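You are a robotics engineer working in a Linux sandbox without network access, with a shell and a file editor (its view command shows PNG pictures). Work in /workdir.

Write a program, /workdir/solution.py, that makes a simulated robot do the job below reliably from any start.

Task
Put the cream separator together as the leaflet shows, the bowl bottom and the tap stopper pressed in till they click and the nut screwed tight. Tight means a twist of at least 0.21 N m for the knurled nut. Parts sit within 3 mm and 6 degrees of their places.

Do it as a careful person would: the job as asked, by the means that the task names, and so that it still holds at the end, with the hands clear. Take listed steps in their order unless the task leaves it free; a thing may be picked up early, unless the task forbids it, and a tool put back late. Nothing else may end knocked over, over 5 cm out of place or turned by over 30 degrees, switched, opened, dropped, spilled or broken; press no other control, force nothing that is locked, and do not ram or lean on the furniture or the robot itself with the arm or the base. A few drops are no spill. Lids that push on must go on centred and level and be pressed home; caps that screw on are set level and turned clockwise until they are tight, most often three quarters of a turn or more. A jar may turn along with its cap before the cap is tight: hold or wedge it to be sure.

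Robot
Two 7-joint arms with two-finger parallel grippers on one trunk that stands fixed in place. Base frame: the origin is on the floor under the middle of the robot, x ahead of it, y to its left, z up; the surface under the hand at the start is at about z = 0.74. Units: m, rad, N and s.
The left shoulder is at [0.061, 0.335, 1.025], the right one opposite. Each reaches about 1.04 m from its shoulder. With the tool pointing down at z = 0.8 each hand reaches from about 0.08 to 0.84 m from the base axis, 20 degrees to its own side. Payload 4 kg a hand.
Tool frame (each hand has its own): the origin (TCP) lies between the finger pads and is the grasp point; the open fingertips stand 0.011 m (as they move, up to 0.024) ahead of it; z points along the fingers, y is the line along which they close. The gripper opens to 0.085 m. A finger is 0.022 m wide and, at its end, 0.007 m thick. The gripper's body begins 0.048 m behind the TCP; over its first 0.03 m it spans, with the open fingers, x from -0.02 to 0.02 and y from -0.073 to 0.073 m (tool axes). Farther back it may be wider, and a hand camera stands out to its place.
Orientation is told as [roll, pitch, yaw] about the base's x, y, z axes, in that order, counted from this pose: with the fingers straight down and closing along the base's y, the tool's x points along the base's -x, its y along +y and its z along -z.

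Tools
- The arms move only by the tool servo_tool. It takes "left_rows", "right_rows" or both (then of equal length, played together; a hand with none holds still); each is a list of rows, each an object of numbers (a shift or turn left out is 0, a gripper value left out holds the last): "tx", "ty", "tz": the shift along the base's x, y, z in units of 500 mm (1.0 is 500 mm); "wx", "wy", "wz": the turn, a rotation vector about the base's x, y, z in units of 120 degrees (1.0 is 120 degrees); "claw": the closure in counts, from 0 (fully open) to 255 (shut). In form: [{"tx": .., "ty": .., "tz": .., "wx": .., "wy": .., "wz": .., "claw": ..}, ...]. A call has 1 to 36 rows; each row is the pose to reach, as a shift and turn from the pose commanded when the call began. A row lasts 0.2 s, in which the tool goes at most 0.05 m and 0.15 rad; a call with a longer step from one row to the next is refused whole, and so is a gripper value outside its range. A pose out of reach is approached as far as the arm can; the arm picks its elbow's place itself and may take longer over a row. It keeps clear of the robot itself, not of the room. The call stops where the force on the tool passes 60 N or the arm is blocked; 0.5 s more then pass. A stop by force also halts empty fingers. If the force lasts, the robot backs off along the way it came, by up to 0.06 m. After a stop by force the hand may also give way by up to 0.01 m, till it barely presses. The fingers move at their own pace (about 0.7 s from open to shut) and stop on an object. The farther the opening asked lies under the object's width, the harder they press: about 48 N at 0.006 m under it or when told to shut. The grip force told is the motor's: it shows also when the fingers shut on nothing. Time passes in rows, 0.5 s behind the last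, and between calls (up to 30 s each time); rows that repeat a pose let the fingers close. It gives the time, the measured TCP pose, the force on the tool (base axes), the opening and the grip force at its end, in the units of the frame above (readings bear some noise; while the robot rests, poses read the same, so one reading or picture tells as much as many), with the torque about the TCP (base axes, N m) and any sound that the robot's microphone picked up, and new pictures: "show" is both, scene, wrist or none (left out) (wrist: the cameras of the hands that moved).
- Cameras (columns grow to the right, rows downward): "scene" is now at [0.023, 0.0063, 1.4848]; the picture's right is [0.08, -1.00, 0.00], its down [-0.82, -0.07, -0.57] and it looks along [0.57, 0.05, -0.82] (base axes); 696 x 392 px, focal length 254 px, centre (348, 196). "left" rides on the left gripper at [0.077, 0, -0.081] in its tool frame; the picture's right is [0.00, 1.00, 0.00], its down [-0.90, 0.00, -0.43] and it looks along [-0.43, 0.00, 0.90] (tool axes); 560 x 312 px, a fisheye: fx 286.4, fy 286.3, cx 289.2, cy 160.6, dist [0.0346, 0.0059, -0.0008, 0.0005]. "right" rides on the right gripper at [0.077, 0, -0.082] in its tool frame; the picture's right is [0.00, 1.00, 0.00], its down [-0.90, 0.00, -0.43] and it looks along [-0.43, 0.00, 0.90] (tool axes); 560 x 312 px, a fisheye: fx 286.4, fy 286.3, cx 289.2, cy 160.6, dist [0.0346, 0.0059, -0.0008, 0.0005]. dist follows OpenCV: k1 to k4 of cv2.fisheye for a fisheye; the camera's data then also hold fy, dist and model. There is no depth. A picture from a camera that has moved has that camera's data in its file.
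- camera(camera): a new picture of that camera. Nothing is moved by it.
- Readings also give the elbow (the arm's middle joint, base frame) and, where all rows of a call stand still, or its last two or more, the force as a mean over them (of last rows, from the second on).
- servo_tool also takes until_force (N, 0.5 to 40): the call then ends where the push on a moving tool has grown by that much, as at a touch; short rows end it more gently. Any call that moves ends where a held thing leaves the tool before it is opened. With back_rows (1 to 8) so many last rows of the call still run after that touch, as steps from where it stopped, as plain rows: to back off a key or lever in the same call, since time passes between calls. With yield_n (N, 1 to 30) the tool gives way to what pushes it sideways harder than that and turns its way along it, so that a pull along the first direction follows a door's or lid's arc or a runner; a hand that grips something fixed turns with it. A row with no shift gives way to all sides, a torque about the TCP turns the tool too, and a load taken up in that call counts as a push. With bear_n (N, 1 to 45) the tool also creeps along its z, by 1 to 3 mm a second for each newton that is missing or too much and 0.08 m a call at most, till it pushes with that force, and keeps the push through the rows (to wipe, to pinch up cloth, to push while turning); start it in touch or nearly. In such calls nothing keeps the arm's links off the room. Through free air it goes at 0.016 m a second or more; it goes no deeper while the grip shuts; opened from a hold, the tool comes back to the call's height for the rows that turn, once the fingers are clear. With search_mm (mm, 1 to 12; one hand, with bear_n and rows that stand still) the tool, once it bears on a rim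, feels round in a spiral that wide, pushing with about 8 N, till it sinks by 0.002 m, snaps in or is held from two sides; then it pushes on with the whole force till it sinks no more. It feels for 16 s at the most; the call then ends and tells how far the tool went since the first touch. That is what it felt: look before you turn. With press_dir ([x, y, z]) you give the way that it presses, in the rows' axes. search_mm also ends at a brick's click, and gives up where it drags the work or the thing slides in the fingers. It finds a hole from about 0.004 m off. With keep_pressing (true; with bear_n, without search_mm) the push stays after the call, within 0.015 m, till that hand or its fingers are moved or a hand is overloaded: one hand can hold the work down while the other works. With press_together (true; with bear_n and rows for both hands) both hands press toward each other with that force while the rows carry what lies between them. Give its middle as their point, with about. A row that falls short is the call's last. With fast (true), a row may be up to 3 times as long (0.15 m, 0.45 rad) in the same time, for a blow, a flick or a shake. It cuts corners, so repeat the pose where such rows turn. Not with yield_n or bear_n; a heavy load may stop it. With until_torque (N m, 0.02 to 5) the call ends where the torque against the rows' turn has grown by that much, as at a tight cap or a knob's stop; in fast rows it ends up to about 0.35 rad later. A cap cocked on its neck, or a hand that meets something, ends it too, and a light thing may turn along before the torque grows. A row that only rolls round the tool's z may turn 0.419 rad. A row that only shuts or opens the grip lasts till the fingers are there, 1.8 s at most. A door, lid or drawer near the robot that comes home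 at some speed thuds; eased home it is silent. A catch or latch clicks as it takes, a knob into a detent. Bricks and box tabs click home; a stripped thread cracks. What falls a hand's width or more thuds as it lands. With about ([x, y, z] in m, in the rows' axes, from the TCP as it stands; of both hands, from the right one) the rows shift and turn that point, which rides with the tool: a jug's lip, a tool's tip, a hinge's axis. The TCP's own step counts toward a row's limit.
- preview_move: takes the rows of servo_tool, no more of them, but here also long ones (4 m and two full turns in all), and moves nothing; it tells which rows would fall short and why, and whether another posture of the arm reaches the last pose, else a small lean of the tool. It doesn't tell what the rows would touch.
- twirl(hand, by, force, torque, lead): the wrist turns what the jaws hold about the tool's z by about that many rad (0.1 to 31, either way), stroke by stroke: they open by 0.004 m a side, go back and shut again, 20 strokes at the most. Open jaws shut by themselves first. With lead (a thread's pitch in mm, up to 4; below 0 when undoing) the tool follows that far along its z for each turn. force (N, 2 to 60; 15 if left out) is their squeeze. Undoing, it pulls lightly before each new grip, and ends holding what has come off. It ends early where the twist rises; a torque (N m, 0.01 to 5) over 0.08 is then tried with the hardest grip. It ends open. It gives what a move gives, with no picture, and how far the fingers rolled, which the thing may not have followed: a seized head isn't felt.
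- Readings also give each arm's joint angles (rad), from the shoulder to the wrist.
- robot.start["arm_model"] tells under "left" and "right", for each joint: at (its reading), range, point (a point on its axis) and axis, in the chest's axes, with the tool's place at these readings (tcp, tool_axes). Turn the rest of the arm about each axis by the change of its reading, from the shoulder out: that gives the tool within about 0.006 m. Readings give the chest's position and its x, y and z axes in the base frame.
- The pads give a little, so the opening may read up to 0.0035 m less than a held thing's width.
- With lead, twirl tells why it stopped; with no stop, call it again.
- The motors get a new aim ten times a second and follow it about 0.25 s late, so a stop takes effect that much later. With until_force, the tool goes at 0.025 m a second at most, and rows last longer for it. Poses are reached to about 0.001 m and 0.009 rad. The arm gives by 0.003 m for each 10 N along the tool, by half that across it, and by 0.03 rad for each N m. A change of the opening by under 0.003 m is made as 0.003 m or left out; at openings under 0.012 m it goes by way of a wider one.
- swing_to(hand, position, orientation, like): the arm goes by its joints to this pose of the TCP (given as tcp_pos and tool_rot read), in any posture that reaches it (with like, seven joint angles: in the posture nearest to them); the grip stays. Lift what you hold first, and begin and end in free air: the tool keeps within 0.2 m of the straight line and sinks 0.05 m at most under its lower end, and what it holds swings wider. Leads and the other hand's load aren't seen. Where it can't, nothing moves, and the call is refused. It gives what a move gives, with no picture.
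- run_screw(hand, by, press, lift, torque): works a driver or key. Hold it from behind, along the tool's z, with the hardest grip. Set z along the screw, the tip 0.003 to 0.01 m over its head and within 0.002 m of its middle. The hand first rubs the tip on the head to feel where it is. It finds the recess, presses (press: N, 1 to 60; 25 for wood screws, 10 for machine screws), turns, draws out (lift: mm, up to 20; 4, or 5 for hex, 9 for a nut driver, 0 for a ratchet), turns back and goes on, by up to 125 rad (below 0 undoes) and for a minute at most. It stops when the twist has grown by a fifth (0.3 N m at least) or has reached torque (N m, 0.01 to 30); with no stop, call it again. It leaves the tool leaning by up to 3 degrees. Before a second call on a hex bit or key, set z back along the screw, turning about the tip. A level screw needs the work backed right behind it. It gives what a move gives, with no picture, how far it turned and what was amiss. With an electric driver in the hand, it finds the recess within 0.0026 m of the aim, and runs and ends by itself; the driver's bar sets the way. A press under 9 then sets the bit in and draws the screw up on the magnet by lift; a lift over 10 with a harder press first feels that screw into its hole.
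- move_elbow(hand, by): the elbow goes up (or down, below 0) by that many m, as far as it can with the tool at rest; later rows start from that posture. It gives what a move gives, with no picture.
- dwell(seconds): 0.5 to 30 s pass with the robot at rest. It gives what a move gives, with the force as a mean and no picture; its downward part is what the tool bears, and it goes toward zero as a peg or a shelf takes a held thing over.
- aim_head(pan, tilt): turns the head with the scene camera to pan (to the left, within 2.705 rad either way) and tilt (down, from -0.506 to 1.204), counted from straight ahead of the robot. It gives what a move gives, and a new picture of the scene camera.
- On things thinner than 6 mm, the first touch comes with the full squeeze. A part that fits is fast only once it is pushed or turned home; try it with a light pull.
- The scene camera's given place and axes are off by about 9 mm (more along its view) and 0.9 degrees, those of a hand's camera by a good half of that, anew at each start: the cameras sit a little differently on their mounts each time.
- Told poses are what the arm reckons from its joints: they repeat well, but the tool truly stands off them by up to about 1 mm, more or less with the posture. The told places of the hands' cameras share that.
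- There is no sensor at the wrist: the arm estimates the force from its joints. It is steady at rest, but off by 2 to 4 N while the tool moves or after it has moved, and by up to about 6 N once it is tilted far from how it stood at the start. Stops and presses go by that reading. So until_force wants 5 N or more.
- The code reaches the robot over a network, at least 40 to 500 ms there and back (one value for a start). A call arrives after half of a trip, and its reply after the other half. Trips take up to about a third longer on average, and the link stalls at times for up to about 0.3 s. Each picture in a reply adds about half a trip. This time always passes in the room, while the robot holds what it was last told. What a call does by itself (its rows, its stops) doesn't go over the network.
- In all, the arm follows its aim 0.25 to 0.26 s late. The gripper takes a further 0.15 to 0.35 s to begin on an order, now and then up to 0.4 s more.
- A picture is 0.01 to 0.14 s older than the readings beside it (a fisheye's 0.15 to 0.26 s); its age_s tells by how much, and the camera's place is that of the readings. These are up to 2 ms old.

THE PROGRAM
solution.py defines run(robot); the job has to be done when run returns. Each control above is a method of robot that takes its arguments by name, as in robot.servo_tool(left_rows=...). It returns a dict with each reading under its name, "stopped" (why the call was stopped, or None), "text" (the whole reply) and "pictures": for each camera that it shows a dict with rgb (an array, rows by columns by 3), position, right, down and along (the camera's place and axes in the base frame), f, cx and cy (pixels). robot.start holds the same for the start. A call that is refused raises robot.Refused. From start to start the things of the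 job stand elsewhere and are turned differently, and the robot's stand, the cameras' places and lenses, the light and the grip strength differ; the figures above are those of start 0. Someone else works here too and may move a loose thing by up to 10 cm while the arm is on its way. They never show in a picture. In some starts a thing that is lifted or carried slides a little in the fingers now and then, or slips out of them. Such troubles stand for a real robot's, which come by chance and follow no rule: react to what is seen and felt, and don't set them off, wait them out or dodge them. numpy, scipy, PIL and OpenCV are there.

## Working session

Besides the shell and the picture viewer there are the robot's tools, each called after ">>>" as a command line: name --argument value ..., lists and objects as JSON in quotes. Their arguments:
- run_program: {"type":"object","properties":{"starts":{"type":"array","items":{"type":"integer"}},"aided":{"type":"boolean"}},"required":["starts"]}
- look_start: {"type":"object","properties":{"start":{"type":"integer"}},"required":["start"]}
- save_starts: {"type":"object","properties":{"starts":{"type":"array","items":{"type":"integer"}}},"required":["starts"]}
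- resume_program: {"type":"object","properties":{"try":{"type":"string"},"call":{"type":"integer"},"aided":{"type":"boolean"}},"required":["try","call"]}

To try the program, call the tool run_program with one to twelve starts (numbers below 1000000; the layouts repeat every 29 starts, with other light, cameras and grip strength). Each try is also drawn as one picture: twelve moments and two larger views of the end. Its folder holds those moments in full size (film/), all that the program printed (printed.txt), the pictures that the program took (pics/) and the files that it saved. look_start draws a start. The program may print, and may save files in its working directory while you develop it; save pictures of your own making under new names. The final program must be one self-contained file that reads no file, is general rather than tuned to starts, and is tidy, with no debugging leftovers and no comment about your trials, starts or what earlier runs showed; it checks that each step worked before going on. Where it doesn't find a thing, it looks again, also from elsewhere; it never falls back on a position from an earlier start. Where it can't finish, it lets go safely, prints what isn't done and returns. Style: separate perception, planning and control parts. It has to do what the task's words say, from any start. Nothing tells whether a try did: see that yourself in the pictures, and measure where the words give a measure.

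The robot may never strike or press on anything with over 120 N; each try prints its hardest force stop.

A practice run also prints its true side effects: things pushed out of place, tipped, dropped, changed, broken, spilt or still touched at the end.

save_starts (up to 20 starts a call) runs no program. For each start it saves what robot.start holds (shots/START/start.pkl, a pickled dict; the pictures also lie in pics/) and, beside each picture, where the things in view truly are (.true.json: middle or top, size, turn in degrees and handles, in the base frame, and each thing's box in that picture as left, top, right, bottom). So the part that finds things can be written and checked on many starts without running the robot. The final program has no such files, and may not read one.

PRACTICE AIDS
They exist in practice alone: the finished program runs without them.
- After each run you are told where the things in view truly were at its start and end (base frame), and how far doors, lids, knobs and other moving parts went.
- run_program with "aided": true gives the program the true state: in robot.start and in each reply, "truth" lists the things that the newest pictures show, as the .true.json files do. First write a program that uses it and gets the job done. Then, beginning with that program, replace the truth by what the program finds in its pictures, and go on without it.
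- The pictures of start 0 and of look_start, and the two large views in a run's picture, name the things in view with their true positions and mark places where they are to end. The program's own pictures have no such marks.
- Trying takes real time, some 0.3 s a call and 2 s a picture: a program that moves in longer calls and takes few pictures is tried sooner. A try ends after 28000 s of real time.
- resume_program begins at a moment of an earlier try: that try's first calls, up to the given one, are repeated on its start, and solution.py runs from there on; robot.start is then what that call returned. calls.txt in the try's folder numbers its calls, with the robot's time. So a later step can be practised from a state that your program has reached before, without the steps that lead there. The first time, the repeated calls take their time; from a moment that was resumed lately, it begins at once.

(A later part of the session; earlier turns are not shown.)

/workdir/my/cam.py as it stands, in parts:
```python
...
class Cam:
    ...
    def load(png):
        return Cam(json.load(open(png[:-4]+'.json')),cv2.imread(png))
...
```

>>> run_program --starts '[4001,4002,4003,4004,4005,4006,4007,4008,4009,4010,4011,4012]'

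```text
start 4001: the program ran to its end; ended at 1557 s after 777 calls; force stops 0; side effects: none; picture: runs/048_start4001/film.png
truly, at the start (base frame, m): rubber ring middle [0.569, -0.346, 0.762], turned -100.0 degrees; milk distributor middle [0.658, -0.011, 0.774], turned 163.0 degrees; cone disc middle [0.427, -0.139, 0.77], turned -100.0 degrees; cone disc middle [0.412, -0.227, 0.77], turned -100.0 degrees; cone disc middle [0.396, -0.316, 0.77], turned -100.0 degrees; cone disc middle [0.514, -0.154, 0.77], turned -100.0 degrees; cone disc middle [0.498, -0.242, 0.77], turned -100.0 degrees; cone disc middle [0.483, -0.331, 0.77], turned -100.0 degrees; necked disc middle [0.585, -0.258, 0.776], turned -100.0 degrees; bowl hood middle [0.718, -0.377, 0.777], turned -11.0 degrees; skim milk spout middle [0.793, 0.158, 0.774], turned 140.0 degrees; cream spout middle [0.46, 0.24, 0.758], turned -148.0 degrees; float chamber middle [0.436, 0.45, 0.76], turned -78.0 degrees; milk tank middle [0.731, 0.409, 0.786], turned -123.0 degrees; milk float middle [0.441, 0.076, 0.752], turned 45.0 degrees; bowl bottom middle [0.699, -0.17, 0.767], turned -8.0 degrees
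truly, at the end (base frame, m): skim milk spout middle [0.576, 0.085, 0.865], turned -91.0 degrees; cream spout middle [0.554, 0.057, 0.91], turned -91.0 degrees; float chamber middle [0.576, 0.049, 0.941], turned -115.0 degrees; milk tank middle [0.575, 0.05, 1.0], turned -156.0 degrees; tap stopper middle [0.575, 0.05, 1.017], turned -84.0 degrees
Step 9: the cone disc slipped out of the fingers.
Step 15: the float chamber slipped out of the fingers.
The separator is assembled.

start 4002: the program ran to its end; ended at 1199 s after 604 calls; force stops 0; side effects: none; picture: runs/048_start4002/film.png
truly, at the start (base frame, m): rubber ring middle [0.552, -0.4, 0.762], turned -91.0 degrees; milk distributor middle [0.695, 0.097, 0.765], turned -69.0 degrees; cone disc middle [0.38, -0.216, 0.77], turned -91.0 degrees; cone disc middle [0.378, -0.306, 0.77], turned -91.0 degrees; cone disc middle [0.376, -0.396, 0.77], turned -91.0 degrees; cone disc middle [0.468, -0.218, 0.77], turned -91.0 degrees; cone disc middle [0.466, -0.308, 0.77], turned -91.0 degrees; cone disc middle [0.464, -0.398, 0.77], turned -91.0 degrees; necked disc middle [0.554, -0.31, 0.776], turned -91.0 degrees; bowl hood middle [0.706, -0.307, 0.777], turned 7.0 degrees; skim milk spout middle [0.847, 0.098, 0.774], turned 170.0 degrees; cream spout middle [0.486, 0.167, 0.758], turned 177.0 degrees; float chamber middle [0.43, 0.329, 0.76], turned 94.0 degrees; milk tank middle [0.66, 0.465, 0.786], turned 3.0 degrees; milk float middle [0.719, -0.131, 0.752], turned -86.0 degrees; bowl bottom middle [0.412, -0.06, 0.762], turned -150.0 degrees
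truly, at the end (base frame, m): skim milk spout middle [0.576, 0.034, 0.865], turned -90.0 degrees; cream spout middle [0.555, 0.007, 0.91], turned -91.0 degrees; float chamber middle [0.576, 0.0, 0.941], turned 51.0 degrees; milk tank middle [0.575, 0.0, 1.0], turned -42.0 degrees; tap stopper middle [0.575, 0.0, 1.017], turned -89.0 degrees; drying board middle [0.511, -0.309, 0.76], turned -91.0 degrees
The separator is assembled.

start 4003: the program ran to its end; ended at 1193 s after 518 calls; force stops 0; side effects: none; picture: runs/048_start4003/film.png
truly, at the start (base frame, m): rubber ring middle [0.721, -0.487, 0.762], turned -90.0 degrees; milk distributor middle [0.836, -0.083, 0.765], turned 3.0 degrees; cone disc middle [0.545, -0.307, 0.77], turned -90.0 degrees; cone disc middle [0.545, -0.397, 0.77], turned -90.0 degrees; cone disc middle [0.545, -0.487, 0.77], turned -90.0 degrees; cone disc middle [0.633, -0.307, 0.77], turned -90.0 degrees; cone disc middle [0.633, -0.397, 0.77], turned -90.0 degrees; cone disc middle [0.633, -0.487, 0.77], turned -90.0 degrees; necked disc middle [0.721, -0.397, 0.776], turned -90.0 degrees; bowl hood middle [0.791, -0.201, 0.771], turned -142.0 degrees; skim milk spout middle [0.726, 0.115, 0.774], turned -178.0 degrees; cream spout middle [0.507, 0.155, 0.758], turned 50.0 degrees; float chamber middle [0.529, 0.347, 0.76], turned -100.0 degrees; milk tank middle [0.767, 0.345, 0.786], turned 153.0 degrees; milk float middle [0.647, -0.204, 0.752], turned 173.0 degrees; bowl bottom middle [0.498, -0.07, 0.762], turned 180.0 degrees
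truly, at the end (base frame, m): rubber ring middle [1.114, 0.155, 0.776], turned 33.0 degrees; milk distributor middle [0.836, -0.083, 0.765], turned 3.0 degrees; cone disc middle [0.545, -0.307, 0.77], turned -90.0 degrees; cone disc middle [0.545, -0.397, 0.77], turned -90.0 degrees; cone disc middle [0.545, -0.487, 0.77], turned -90.0 degrees; cone disc middle [0.633, -0.307, 0.77], turned -90.0 degrees; cone disc middle [0.633, -0.397, 0.77], turned -90.0 degrees; cone disc middle [0.633, -0.487, 0.77], turned -90.0 degrees; necked disc middle [0.721, -0.397, 0.776], turned -90.0 degrees; bowl hood middle [0.791, -0.201, 0.771], turned -142.0 degrees; skim milk spout middle [0.726, 0.115, 0.774], turned -178.0 degrees; cream spout middle [0.507, 0.155, 0.758], turned 50.0 degrees; float chamber middle [0.529, 0.347, 0.76], turned -100.0 degrees; milk tank middle [0.767, 0.345, 0.786], turned 153.0 degrees; milk float middle [0.647, -0.204, 0.752], turned 173.0 degrees; bowl bottom middle [0.675, -0.05, 0.877], turned -159.0 degrees
Step 2: the rubber ring slipped out of the fingers.
Step 2: no grip on the rubber ring had room.
Step 2: no grip on the rubber ring had room.
Step 2: no grip on the rubber ring had room.
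Step 2: no grip on the rubber ring had room.
Step 2: no grip on the rubber ring had room.
Step 2: no grip on the rubber ring had room.
Step 2: no grip on the rubber ring had room.
Step 2: no grip on the rubber ring had room.
Step 2: no grip on the rubber ring had room.
Step 2: no grip on the rubber ring had room.
Step 2: no grip on the rubber ring had room.
Step 2: no grip on the rubber ring had room.
Step 2: no grip on the rubber ring had room.
Step 2: no grip on the rubber ring had room.
Step 2: no grip on the rubber ring had room.
Step 2: no grip on the rubber ring had room.
Step 2: no grip on the rubber ring had room.
Step 2: no grip on the rubber ring had room.
Step 2: the rubber ring is not where it was.
Cannot go on: the rubber ring will not go into its place.
Not mounted: rubber ring, milk distributor, cone disc, cone disc, cone disc, cone disc, cone disc, cone disc, necked disc, bowl hood, knurled nut, skim milk spout, cream spout, float chamber, milk float, milk tank, tap stopper.

start 4004: the program ran to its end; ended at 1445 s after 641 calls; force stops 0; side effects: none; picture: runs/048_start4004/film.png
truly, at the start (base frame, m): rubber ring middle [0.521, -0.285, 0.762], turned -90.0 degrees; milk distributor middle [0.646, -0.025, 0.765], turned 91.0 degrees; cone disc middle [0.345, -0.105, 0.77], turned -90.0 degrees; cone disc middle [0.345, -0.195, 0.77], turned -90.0 degrees; cone disc middle [0.345, -0.285, 0.77], turned -90.0 degrees; cone disc middle [0.433, -0.105, 0.77], turned -90.0 degrees; cone disc middle [0.433, -0.195, 0.77], turned -90.0 degrees; cone disc middle [0.433, -0.285, 0.77], turned -90.0 degrees; necked disc middle [0.521, -0.195, 0.776], turned -90.0 degrees; bowl hood middle [0.618, -0.4, 0.771], turned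 124.0 degrees; skim milk spout middle [0.654, 0.242, 0.774], turned 150.0 degrees; cream spout middle [0.378, 0.228, 0.758], turned 101.0 degrees; float chamber middle [0.349, 0.412, 0.76], turned 19.0 degrees; milk tank middle [0.557, 0.51, 0.786], turned -10.0 degrees; milk float middle [0.647, 0.074, 0.752], turned -43.0 degrees; bowl bottom middle [0.527, -0.056, 0.766], turned 90.0 degrees
truly, at the end (base frame, m): skim milk spout middle [0.526, 0.135, 0.865], turned -91.0 degrees; cream spout middle [0.504, 0.107, 0.91], turned -89.0 degrees; float chamber middle [0.525, 0.101, 0.941], turned -10.0 degrees; milk tank middle [0.525, 0.101, 1.0], turned -52.0 degrees; tap stopper middle [0.525, 0.101, 1.017], turned -99.0 degrees
The separator is assembled.

start 4005: the program ran to its end; ended at 1219 s after 632 calls; force stops 1, the hardest at 60 N; side effects: none; picture: runs/048_start4005/film.png
truly, at the start (base frame, m): rubber ring middle [0.671, -0.385, 0.762], turned -90.0 degrees; milk distributor middle [0.889, -0.034, 0.765], turned 171.0 degrees; cone disc middle [0.495, -0.205, 0.77], turned -90.0 degrees; cone disc middle [0.495, -0.295, 0.77], turned -90.0 degrees; cone disc middle [0.495, -0.385, 0.77], turned -90.0 degrees; cone disc middle [0.583, -0.205, 0.77], turned -90.0 degrees; cone disc middle [0.583, -0.295, 0.77], turned -90.0 degrees; cone disc middle [0.583, -0.385, 0.77], turned -90.0 degrees; necked disc middle [0.671, -0.295, 0.776], turned -90.0 degrees; bowl hood middle [0.814, -0.45, 0.776], turned 109.0 degrees; skim milk spout middle [0.878, 0.105, 0.774], turned -160.0 degrees; cream spout middle [0.557, 0.163, 0.758], turned 87.0 degrees; float chamber middle [0.52, 0.434, 0.76], turned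 22.0 degrees; milk tank middle [0.758, 0.403, 0.786], turned 151.0 degrees; milk float middle [0.48, -0.106, 0.752], turned 166.0 degrees; bowl bottom middle [0.609, -0.124, 0.762], turned -99.0 degrees
truly, at the end (base frame, m): skim milk spout middle [0.675, 0.035, 0.865], turned -90.0 degrees; cream spout middle [0.653, 0.007, 0.91], turned -89.0 degrees; float chamber middle [0.675, 0.0, 0.941], turned 9.0 degrees; milk tank middle [0.675, 0.0, 1.0], turned 117.0 degrees; tap stopper middle [0.675, 0.0, 1.017], turned 171.0 degrees
Step 12: the fingers did not close on the knurled nut.
Step 14: the cream spout caught on its way down.
The separator is assembled.

start 4006: the program ran to its end; ended at 1264 s after 675 calls; force stops 0; side effects: none; picture: runs/048_start4006/film.png
truly, at the start (base frame, m): rubber ring middle [0.62, -0.418, 0.762], turned -86.0 degrees; milk distributor middle [0.734, 0.048, 0.765], turned -112.0 degrees; cone disc middle [0.433, -0.25, 0.77], turned -86.0 degrees; cone disc middle [0.439, -0.34, 0.77], turned -86.0 degrees; cone disc middle [0.445, -0.43, 0.77], turned -86.0 degrees; cone disc middle [0.521, -0.244, 0.77], turned -86.0 degrees; cone disc middle [0.527, -0.334, 0.77], turned -86.0 degrees; cone disc middle [0.533, -0.424, 0.77], turned -86.0 degrees; necked disc middle [0.614, -0.328, 0.776], turned -86.0 degrees; bowl hood middle [0.78, -0.109, 0.771], turned 117.0 degrees; skim milk spout middle [0.763, 0.184, 0.774], turned 173.0 degrees; cream spout middle [0.483, 0.173, 0.758], turned 145.0 degrees; float chamber middle [0.545, 0.387, 0.76], turned 91.0 degrees; milk tank middle [0.749, 0.374, 0.786], turned 169.0 degrees; milk float middle [0.471, -0.061, 0.752], turned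 140.0 degrees; bowl bottom middle [0.82, -0.503, 0.761], turned -7.0 degrees
truly, at the end (base frame, m): skim milk spout middle [0.625, 0.035, 0.865], turned -90.0 degrees; cream spout middle [0.605, 0.008, 0.91], turned -90.0 degrees; float chamber middle [0.626, 0.001, 0.941], turned 71.0 degrees; milk tank middle [0.625, 0.0, 1.0], turned 137.0 degrees; tap stopper middle [0.625, 0.0, 1.017], turned 66.0 degrees; drying board middle [0.571, -0.331, 0.76], turned -86.0 degrees
Step 14: the cream spout is not where it was.
The separator is assembled.

start 4007: the program ran to its end; ended at 1200 s after 598 calls; force stops 0; side effects: none; picture: runs/048_start4007/film.png
truly, at the start (base frame, m): rubber ring middle [0.506, -0.447, 0.762], turned -92.0 degrees; milk distributor middle [0.663, -0.134, 0.765], turned -93.0 degrees; cone disc middle [0.336, -0.261, 0.77], turned -92.0 degrees; cone disc middle [0.333, -0.351, 0.77], turned -92.0 degrees; cone disc middle [0.33, -0.441, 0.77], turned -92.0 degrees; cone disc middle [0.424, -0.264, 0.77], turned -92.0 degrees; cone disc middle [0.421, -0.354, 0.77], turned -92.0 degrees; cone disc middle [0.418, -0.444, 0.77], turned -92.0 degrees; necked disc middle [0.509, -0.357, 0.776], turned -92.0 degrees; bowl hood middle [0.468, -0.158, 0.777], turned 154.0 degrees; skim milk spout middle [0.607, 0.143, 0.774], turned -104.0 degrees; cream spout middle [0.403, 0.118, 0.758], turned 21.0 degrees; float chamber middle [0.352, 0.3, 0.76], turned -92.0 degrees; milk tank middle [0.629, 0.352, 0.786], turned 89.0 degrees; milk float middle [0.395, -0.036, 0.752], turned 174.0 degrees; bowl bottom middle [0.683, -0.018, 0.762], turned 61.0 degrees
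truly, at the end (base frame, m): skim milk spout middle [0.525, -0.015, 0.865], turned -90.0 degrees; cream spout middle [0.505, -0.042, 0.91], turned -89.0 degrees; float chamber middle [0.526, -0.05, 0.941], turned -92.0 degrees; milk tank middle [0.526, -0.051, 1.0], turned 34.0 degrees; tap stopper middle [0.526, -0.051, 1.017], turned -130.0 degrees; drying board middle [0.466, -0.356, 0.76], turned -92.0 degrees
The separator is assembled.

start 4008: the program ran to its end; ended at 1572 s after 803 calls; force stops 0; side effects: none; picture: runs/048_start4008/film.png
truly, at the start (base frame, m): rubber ring middle [0.555, -0.471, 0.762], turned -89.0 degrees; milk distributor middle [0.478, -0.038, 0.771], turned -13.0 degrees; cone disc middle [0.376, -0.294, 0.77], turned -89.0 degrees; cone disc middle [0.377, -0.384, 0.77], turned -89.0 degrees; cone disc middle [0.379, -0.474, 0.77], turned -89.0 degrees; cone disc middle [0.464, -0.293, 0.77], turned -89.0 degrees; cone disc middle [0.465, -0.383, 0.77], turned -89.0 degrees; cone disc middle [0.467, -0.473, 0.77], turned -89.0 degrees; necked disc middle [0.553, -0.381, 0.776], turned -89.0 degrees; bowl hood middle [0.755, -0.061, 0.771], turned 75.0 degrees; skim milk spout middle [0.737, 0.116, 0.774], turned -178.0 degrees; cream spout middle [0.455, 0.135, 0.758], turned 18.0 degrees; float chamber middle [0.364, 0.341, 0.76], turned -116.0 degrees; milk tank middle [0.603, 0.371, 0.786], turned -120.0 degrees; milk float middle [0.38, -0.165, 0.752], turned -15.0 degrees; bowl bottom middle [0.49, -0.127, 0.762], turned 166.0 degrees
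truly, at the end (base frame, m): skim milk spout middle [0.575, -0.015, 0.865], turned -90.0 degrees; cream spout middle [0.554, -0.042, 0.91], turned -90.0 degrees; float chamber middle [0.575, -0.049, 0.941], turned -85.0 degrees; milk tank middle [0.575, -0.05, 1.0], turned -173.0 degrees; tap stopper middle [0.575, -0.05, 1.017], turned 174.0 degrees; drying board middle [0.51, -0.382, 0.76], turned -89.0 degrees
Step 1: the bowl bottom caught on its way down.
Step 10: the necked disc slipped out of the fingers.
The separator is assembled.

start 4009: the program ran to its end; ended at 1237 s after 636 calls; force stops 0; side effects: none; picture: runs/048_start4009/film.png
truly, at the start (base frame, m): rubber ring middle [0.561, -0.403, 0.762], turned -96.0 degrees; milk distributor middle [0.736, -0.006, 0.765], turned 92.0 degrees; cone disc middle [0.405, -0.205, 0.77], turned -96.0 degrees; cone disc middle [0.396, -0.295, 0.77], turned -96.0 degrees; cone disc middle [0.386, -0.384, 0.77], turned -96.0 degrees; cone disc middle [0.493, -0.215, 0.77], turned -96.0 degrees; cone disc middle [0.483, -0.304, 0.77], turned -96.0 degrees; cone disc middle [0.474, -0.394, 0.77], turned -96.0 degrees; necked disc middle [0.571, -0.314, 0.776], turned -96.0 degrees; bowl hood middle [0.723, -0.248, 0.778], turned -29.0 degrees; skim milk spout middle [0.786, 0.145, 0.774], turned -161.0 degrees; cream spout middle [0.442, 0.133, 0.758], turned -132.0 degrees; float chamber middle [0.383, 0.36, 0.76], turned 158.0 degrees; milk tank middle [0.603, 0.424, 0.786], turned -139.0 degrees; milk float middle [0.619, 0.156, 0.752], turned 50.0 degrees; bowl bottom middle [0.511, -0.122, 0.767], turned -64.0 degrees
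truly, at the end (base frame, m): skim milk spout middle [0.576, 0.034, 0.865], turned -90.0 degrees; cream spout middle [0.555, 0.007, 0.91], turned -91.0 degrees; float chamber middle [0.576, 0.0, 0.941], turned 140.0 degrees; milk tank middle [0.575, -0.001, 1.0], turned 173.0 degrees; tap stopper middle [0.575, -0.001, 1.017], turned -85.0 degrees; drying board middle [0.527, -0.309, 0.76], turned -96.0 degrees
The separator is assembled.

start 4010: the program ran to its end; ended at 1360 s after 624 calls; force stops 0; side effects: none; picture: runs/048_start4010/film.png
truly, at the start (base frame, m): rubber ring middle [0.521, -0.335, 0.762], turned -90.0 degrees; milk distributor middle [0.689, -0.289, 0.765], turned -92.0 degrees; cone disc middle [0.345, -0.155, 0.77], turned -90.0 degrees; cone disc middle [0.345, -0.245, 0.77], turned -90.0 degrees; cone disc middle [0.345, -0.335, 0.77], turned -90.0 degrees; cone disc middle [0.433, -0.155, 0.77], turned -90.0 degrees; cone disc middle [0.433, -0.245, 0.77], turned -90.0 degrees; cone disc middle [0.433, -0.335, 0.77], turned -90.0 degrees; necked disc middle [0.521, -0.245, 0.776], turned -90.0 degrees; bowl hood middle [0.625, -0.179, 0.781], turned 131.0 degrees; skim milk spout middle [0.725, 0.171, 0.774], turned -141.0 degrees; cream spout middle [0.373, 0.318, 0.758], turned -81.0 degrees; float chamber middle [0.367, 0.517, 0.76], turned -2.0 degrees; milk tank middle [0.589, 0.441, 0.786], turned 7.0 degrees; milk float middle [0.35, 0.081, 0.752], turned 87.0 degrees; bowl bottom middle [0.472, -0.074, 0.768], turned -89.0 degrees
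truly, at the end (base frame, m): skim milk spout middle [0.525, 0.084, 0.865], turned -90.0 degrees; cream spout middle [0.505, 0.057, 0.91], turned -90.0 degrees; float chamber middle [0.526, 0.049, 0.941], turned -59.0 degrees; milk tank middle [0.525, 0.049, 1.0], turned -43.0 degrees; tap stopper middle [0.525, 0.049, 1.017], turned -129.0 degrees
Step 13: the fingers did not close on the skim milk spout.
The separator is assembled.

start 4011: the program ran to its end; ended at 1373 s after 665 calls; force stops 0; side effects: none; picture: runs/048_start4011/film.png
truly, at the start (base frame, m): rubber ring middle [0.607, -0.359, 0.762], turned -88.0 degrees; milk distributor middle [0.726, -0.118, 0.771], turned 134.0 degrees; cone disc middle [0.425, -0.185, 0.77], turned -88.0 degrees; cone disc middle [0.428, -0.275, 0.77], turned -88.0 degrees; cone disc middle [0.431, -0.365, 0.77], turned -88.0 degrees; cone disc middle [0.513, -0.182, 0.77], turned -88.0 degrees; cone disc middle [0.516, -0.272, 0.77], turned -88.0 degrees; cone disc middle [0.519, -0.362, 0.77], turned -88.0 degrees; necked disc middle [0.604, -0.269, 0.776], turned -88.0 degrees; bowl hood middle [0.714, -0.29, 0.781], turned 7.0 degrees; skim milk spout middle [0.623, 0.231, 0.774], turned -80.0 degrees; cream spout middle [0.416, 0.268, 0.758], turned -74.0 degrees; float chamber middle [0.395, 0.47, 0.76], turned 161.0 degrees; milk tank middle [0.65, 0.481, 0.786], turned -174.0 degrees; milk float middle [0.435, -0.058, 0.752], turned -114.0 degrees; bowl bottom middle [0.649, -0.13, 0.766], turned 60.0 degrees
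truly, at the end (base frame, m): skim milk spout middle [0.576, 0.084, 0.865], turned -90.0 degrees; cream spout middle [0.554, 0.058, 0.91], turned -91.0 degrees; float chamber middle [0.575, 0.051, 0.941], turned 116.0 degrees; milk tank middle [0.575, 0.051, 1.0], turned 127.0 degrees; tap stopper middle [0.575, 0.051, 1.017], turned -95.0 degrees
Step 3: the milk distributor is not where it was.
The separator is assembled.

start 4012: the program ran to its end; ended at 1277 s after 653 calls; force stops 0; side effects: none; picture: runs/048_start4012/film.png
truly, at the start (base frame, m): rubber ring middle [0.531, -0.449, 0.762], turned -81.0 degrees; milk distributor middle [0.661, -0.156, 0.765], turned 62.0 degrees; cone disc middle [0.329, -0.299, 0.77], turned -81.0 degrees; cone disc middle [0.343, -0.388, 0.77], turned -81.0 degrees; cone disc middle [0.357, -0.477, 0.77], turned -81.0 degrees; cone disc middle [0.416, -0.285, 0.77], turned -81.0 degrees; cone disc middle [0.43, -0.374, 0.77], turned -81.0 degrees; cone disc middle [0.444, -0.463, 0.77], turned -81.0 degrees; necked disc middle [0.517, -0.36, 0.776], turned -81.0 degrees; bowl hood middle [0.369, -0.131, 0.771], turned -119.0 degrees; skim milk spout middle [0.708, 0.022, 0.774], turned -110.0 degrees; cream spout middle [0.479, 0.14, 0.758], turned -10.0 degrees; float chamber middle [0.386, 0.445, 0.76], turned -151.0 degrees; milk tank middle [0.594, 0.372, 0.786], turned 9.0 degrees; milk float middle [0.481, -0.162, 0.752], turned 27.0 degrees; bowl bottom middle [0.706, -0.219, 0.762], turned -30.0 degrees
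truly, at the end (base frame, m): skim milk spout middle [0.525, -0.015, 0.865], turned -90.0 degrees; cream spout middle [0.505, -0.042, 0.91], turned -90.0 degrees; float chamber middle [0.526, -0.05, 0.941], turned 170.0 degrees; milk tank middle [0.525, -0.05, 1.0], turned -43.0 degrees; tap stopper middle [0.525, -0.05, 1.017], turned -110.0 degrees; drying board middle [0.474, -0.367, 0.76], turned -81.0 degrees
Step 3: the milk distributor is not where it was.
The separator is assembled.
```

View /workdir/runs/048_start4003/film.png

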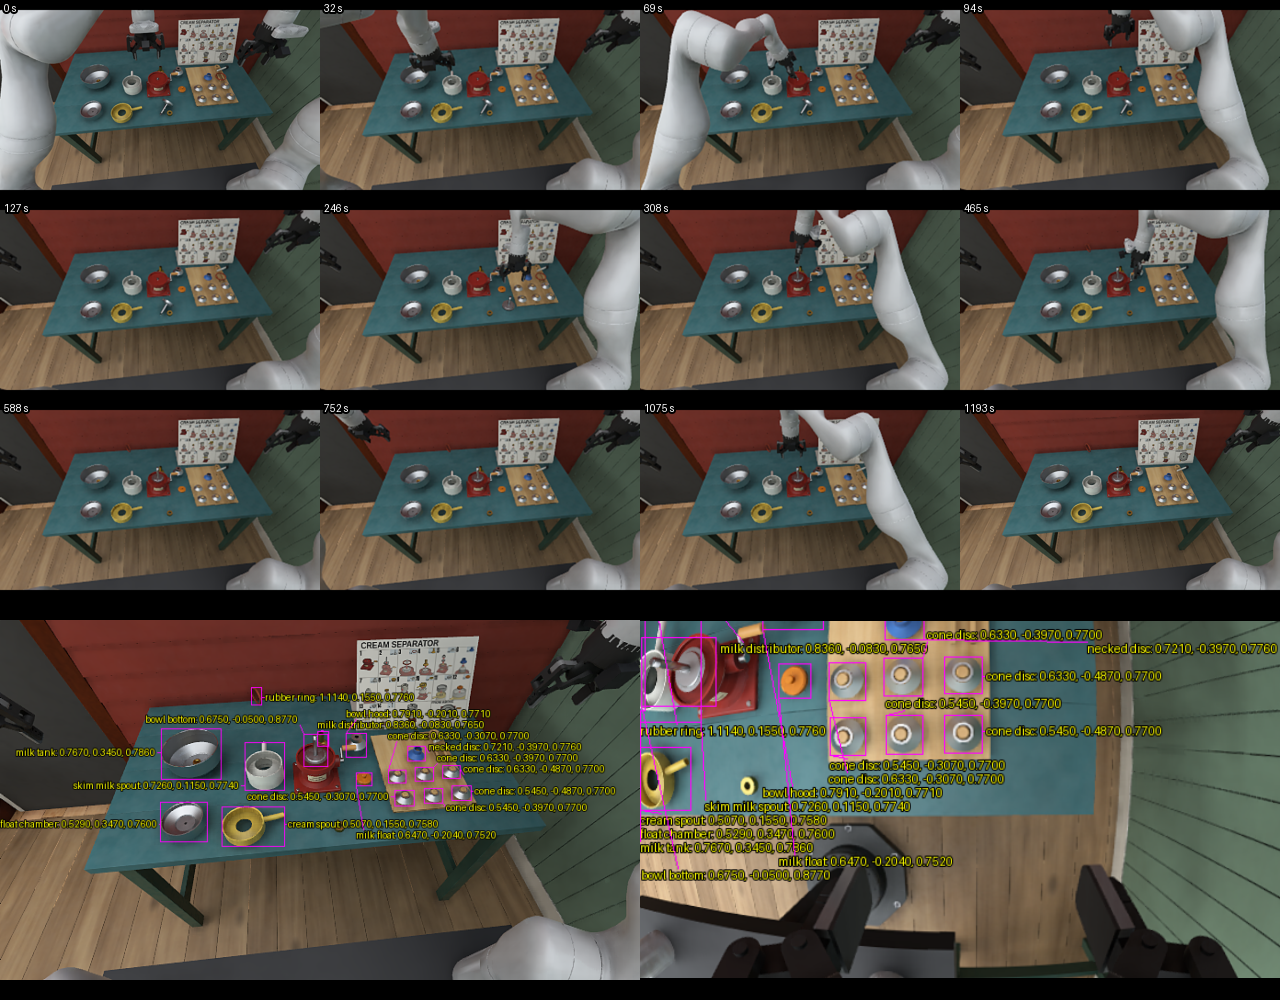

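```bash
cd /workdir; ls runs/048_start4003; ls runs/048_start4003/film; ls runs/048_start4003/pics | wc -l; sed -n 95,175p runs/048_start4003/calls.txt | cut -c1-220
```

```text
calls.txt
film
film.png
pics
printed.txt
solution.py
00_0s.png
01_32s.png
02_69s.png
03_94s.png
04_127s.png
05_246s.png
06_308s.png
07_465s.png
08_588s.png
09_752s.png
10_1075s.png
11_1193s.png
296
95 197.1 s servo_tool
96 201.3 s servo_tool
97 202.5 s servo_tool
98 203.4 s servo_tool
99 203.5 s camera
100 206.0 s servo_tool
101 206.9 s servo_tool
102 207.0 s camera
103 211.4 s servo_tool
104 212.4 s servo_tool
105 213.4 s servo_tool
106 213.5 s camera
107 245.9 s servo_tool
108 246.8 s servo_tool
109 246.9 s camera
110 251.0 s servo_tool
111 251.9 s servo_tool
112 252.0 s camera
113 256.6 s servo_tool
114 257.6 s servo_tool
115 257.7 s camera
116 259.9 s servo_tool
117 260.9 s servo_tool
118 260.9 s camera
119 263.4 s servo_tool
120 264.8 s servo_tool
121 267.2 s servo_tool
122 268.1 s servo_tool
123 268.2 s camera
124 272.1 s servo_tool
125 273.1 s servo_tool
126 273.1 s camera
127 274.2 s servo_tool
128 276.0 s servo_tool
129 276.7 s servo_tool
130 277.9 s servo_tool
131 279.1 s servo_tool
132 280.0 s servo_tool
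133 280.1 s camera
134 284.5 s servo_tool
135 285.5 s servo_tool
136 286.4 s servo_tool
137 286.5 s camera
138 291.6 s servo_tool
139 292.6 s servo_tool
140 294.3 s servo_tool
141 297.4 s servo_tool
142 299.6 s servo_tool
143 301.1 s servo_tool
144 302.1 s servo_tool
145 303.1 s servo_tool
146 303.1 s camera
147 307.7 s servo_tool
148 308.7 s servo_tool
149 309.7 s servo_tool
150 309.7 s camera
151 314.3 s servo_tool
152 315.3 s servo_tool
153 315.4 s camera
154 319.2 s servo_tool
155 321.8 s servo_tool
156 322.8 s servo_tool
157 322.8 s camera
158 325.5 s servo_tool
159 326.7 s servo_tool
160 329.0 s servo_tool
161 330.0 s servo_tool
162 330.1 s camera
163 336.6 s servo_tool
164 339.1 s servo_tool
165 340.0 s servo_tool
166 343.9 s servo_tool
167 344.8 s servo_tool
168 344.9 s camera
169 349.4 s servo_tool
170 350.5 s servo_tool
171 351.4 s servo_tool
172 351.5 s camera
173 356.4 s servo_tool
174 357.5 s servo_tool
175 358.4 s servo_tool
```

```bash
cd /workdir; ls runs/048_start4003/pics | grep png | sed -n 28,48p | tr '\n' ' '; cat my/fv.py; python - <<'E'
import json,glob
for f in sorted(glob.glob('/workdir/runs/048_start4003/pics/*.json'))[28:48]:
    d=json.load(open(f));print(f.split('/')[-1],[round(x,3) for x in d['position']],[round(x,2) for x in d['along']])
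E
```

```text
111_right.png 121_right.png 125_right.png 129_right.png 133_right.png 136_right.png 139_right.png 143_right.png 148_right.png 151_right.png 159_right.png 163_right.png 173_right.png 178_right.png 181_right.png 185_right.png 191_right.png 198_right.png 202_right.png 206_right.png 209_right.png from dv import *
import json
def fits(run):
    F,M=pickle.load(open(f'/workdir/runs/{run}/fits.pkl','rb'));M={h:Pose(*M[h]) for h in M}
    I={f[1]['n']:f[1] for f in F if f[0]=='view'}
    files=sorted(glob.glob(f'/workdir/runs/{run}/pics/*.png'),key=lambda f:int(f.split('/')[-1].split('_')[0]));files=dict(zip(sorted(I),[f for f in files if not f.split('/')[-1].startswith('000')]))
    G={h:np.ones(3,np.float32) for h in M}
    def view(n):
        i=I[n];f=files[n]
        v=View({**i['pic'],'rgb':cv2.imread(f)[...,::-1]},Pose(*i['tool']),M[i['hand']],i['gap'],G[i['hand']]);v.name=str(n);v.info=i;v.hand=i['hand'];return v
    if len(I)>=8 and min(I)<10:
        for ns in (sorted(I)[:4],sorted(I)[4:8]): G[I[ns[0]]['hand']][:]=colour_gains([view(n) for n in ns])
    return [(f[0],f[1],Thing(f[2][0],SHAPES[f[2][0]],Pose(f[2][1],f[2][2]),f[2][3])) for f in F if f[0] not in('view','plan') and f[2]],view,I
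if __name__=='__main__':
    run=sys.argv[1];F,view,I=fits(run);ims=[]
    for a in sys.argv[3:]:
        n=int(a.rstrip('rf'));n=min(I,key=lambda k:abs(k-n-0.6));v=view(n);T=[t for k,ns,t in F if n==ns[-1]]
        if a[-1]=='f' or not T: ims.append(draw(v,T,1));continue
        t=min(T,key=lambda t:np.linalg.norm(t.centre-v.tool.p))
        ims.append(draw(v,[] if a[-1]=='r' else [t],crop=(t.centre,t.shape.radius*1.15),text=f'{n} {t.name} {t.score:.2f}',size=420))
    mont(ims,'/workdir/my/a.png',int(sys.argv[2]))
121_right.json [0.531, -0.181, 1.204] [-0.23, -0.13, -0.96]
125_right.json [0.535, -0.05, 1.182] [-0.0, -0.58, -0.81]
129_right.json [0.599, -0.289, 1.182] [-0.29, 0.5, -0.81]
133_right.json [0.618, -0.217, 1.017] [-0.58, 0.0, -0.81]
136_right.json [0.464, -0.127, 1.016] [0.29, -0.5, -0.82]
139_right.json [0.618, -0.217, 1.014] [-0.58, 0.0, -0.81]
143_right.json [0.55, -0.182, 0.967] [-0.13, -0.13, -0.98]
148_right.json [0.55, -0.182, 0.966] [-0.13, -0.13, -0.98]
151_right.json [0.717, -0.024, 1.034] [-0.15, -0.09, -0.98]
159_right.json [0.717, -0.024, 1.059] [-0.15, -0.09, -0.98]
163_right.json [0.626, -0.132, 1.067] [0.29, 0.5, -0.81]
173_right.json [0.696, -0.036, 1.089] [-0.23, -0.13, -0.96]
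178_right.json [0.626, -0.132, 1.068] [0.29, 0.5, -0.81]
181_right.json [0.741, -0.486, 1.004] [-0.27, 0.0, -0.96]
185_right.json [0.738, -0.362, 0.839] [0.12, -0.91, -0.39]
191_right.json [0.738, -0.362, 0.839] [0.12, -0.91, -0.39]
198_right.json [0.698, -0.035, 1.047] [-0.23, -0.13, -0.96]
202_right.json [0.626, -0.131, 1.026] [0.29, 0.5, -0.81]
206_right.json [0.702, -0.112, 1.153] [-0.23, -0.13, -0.96]
209_right.json [0.639, -0.227, 1.128] [0.04, 0.07, -1.0]
```

```bash
cd /workdir; python - <<'E'
import cv2,numpy as np
ims=[]
for n in (185,191,198,202,206,209):
    im=cv2.imread(f'runs/048_start4003/pics/{n}_right.png');cv2.putText(im,str(n),(5,20),0,0.7,(0,255,255),2);ims.append(im)
cv2.imwrite('my/a.png',np.vstack([np.hstack(ims[i:i+2]) for i in (0,2,4)]))
E
sed -n 176,200p runs/048_start4003/calls.txt | tr '\n' ';'
```

```text
176 358.5 s camera;177 360.3 s servo_tool;178 361.3 s servo_tool;179 361.4 s camera;180 364.7 s servo_tool;181 365.7 s servo_tool;182 365.8 s camera;183 390.9 s servo_tool;184 394.8 s swing_to;185 395.6 s servo_tool;186 396.5 s servo_tool;187 397.5 s servo_tool;188 397.6 s camera;189 400.3 s servo_tool;190 402.1 s servo_tool;191 402.1 s camera;192 404.3 s servo_tool;193 405.3 s servo_tool;194 405.4 s camera;195 407.5 s servo_tool;196 408.5 s servo_tool;197 408.6 s camera;198 410.9 s servo_tool;199 411.7 s servo_tool;200 415.2 s swing_to;
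```

View /workdir/my/a.png

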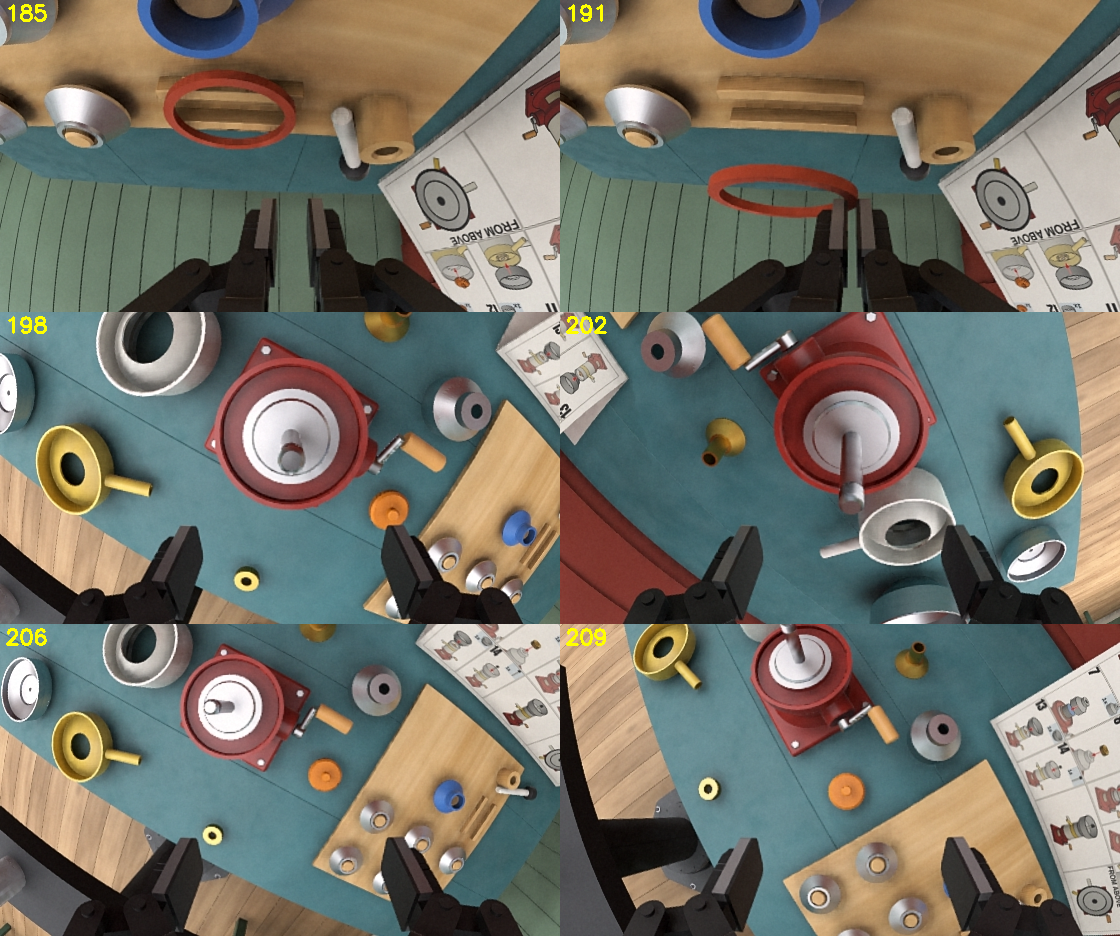

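```bash
cd /workdir; cat > my/ends.py <<'E'
import sys,glob,cv2,numpy as np
ims=[]
for r in sys.argv[1:]:
    f=sorted(glob.glob(f'/workdir/runs/{r}/film/*.png'))[-1];im=cv2.imread(f);h,w=im.shape[:2]
    im=im[int(.08*h):int(.72*h),int(.2*w):int(.86*w)];im=cv2.resize(im,(520,int(520*im.shape[0]/im.shape[1])),interpolation=cv2.INTER_CUBIC)
    cv2.putText(im,r[-4:],(5,20),0,0.7,(0,255,255),2);ims.append(im)
while len(ims)%3: ims.append(0*ims[0])
cv2.imwrite('/workdir/my/a.png',np.vstack([np.hstack(ims[i:i+3]) for i in range(0,len(ims),3)]))
E
python my/ends.py $(ls runs | grep ^048)
```

```text
(no output)
```

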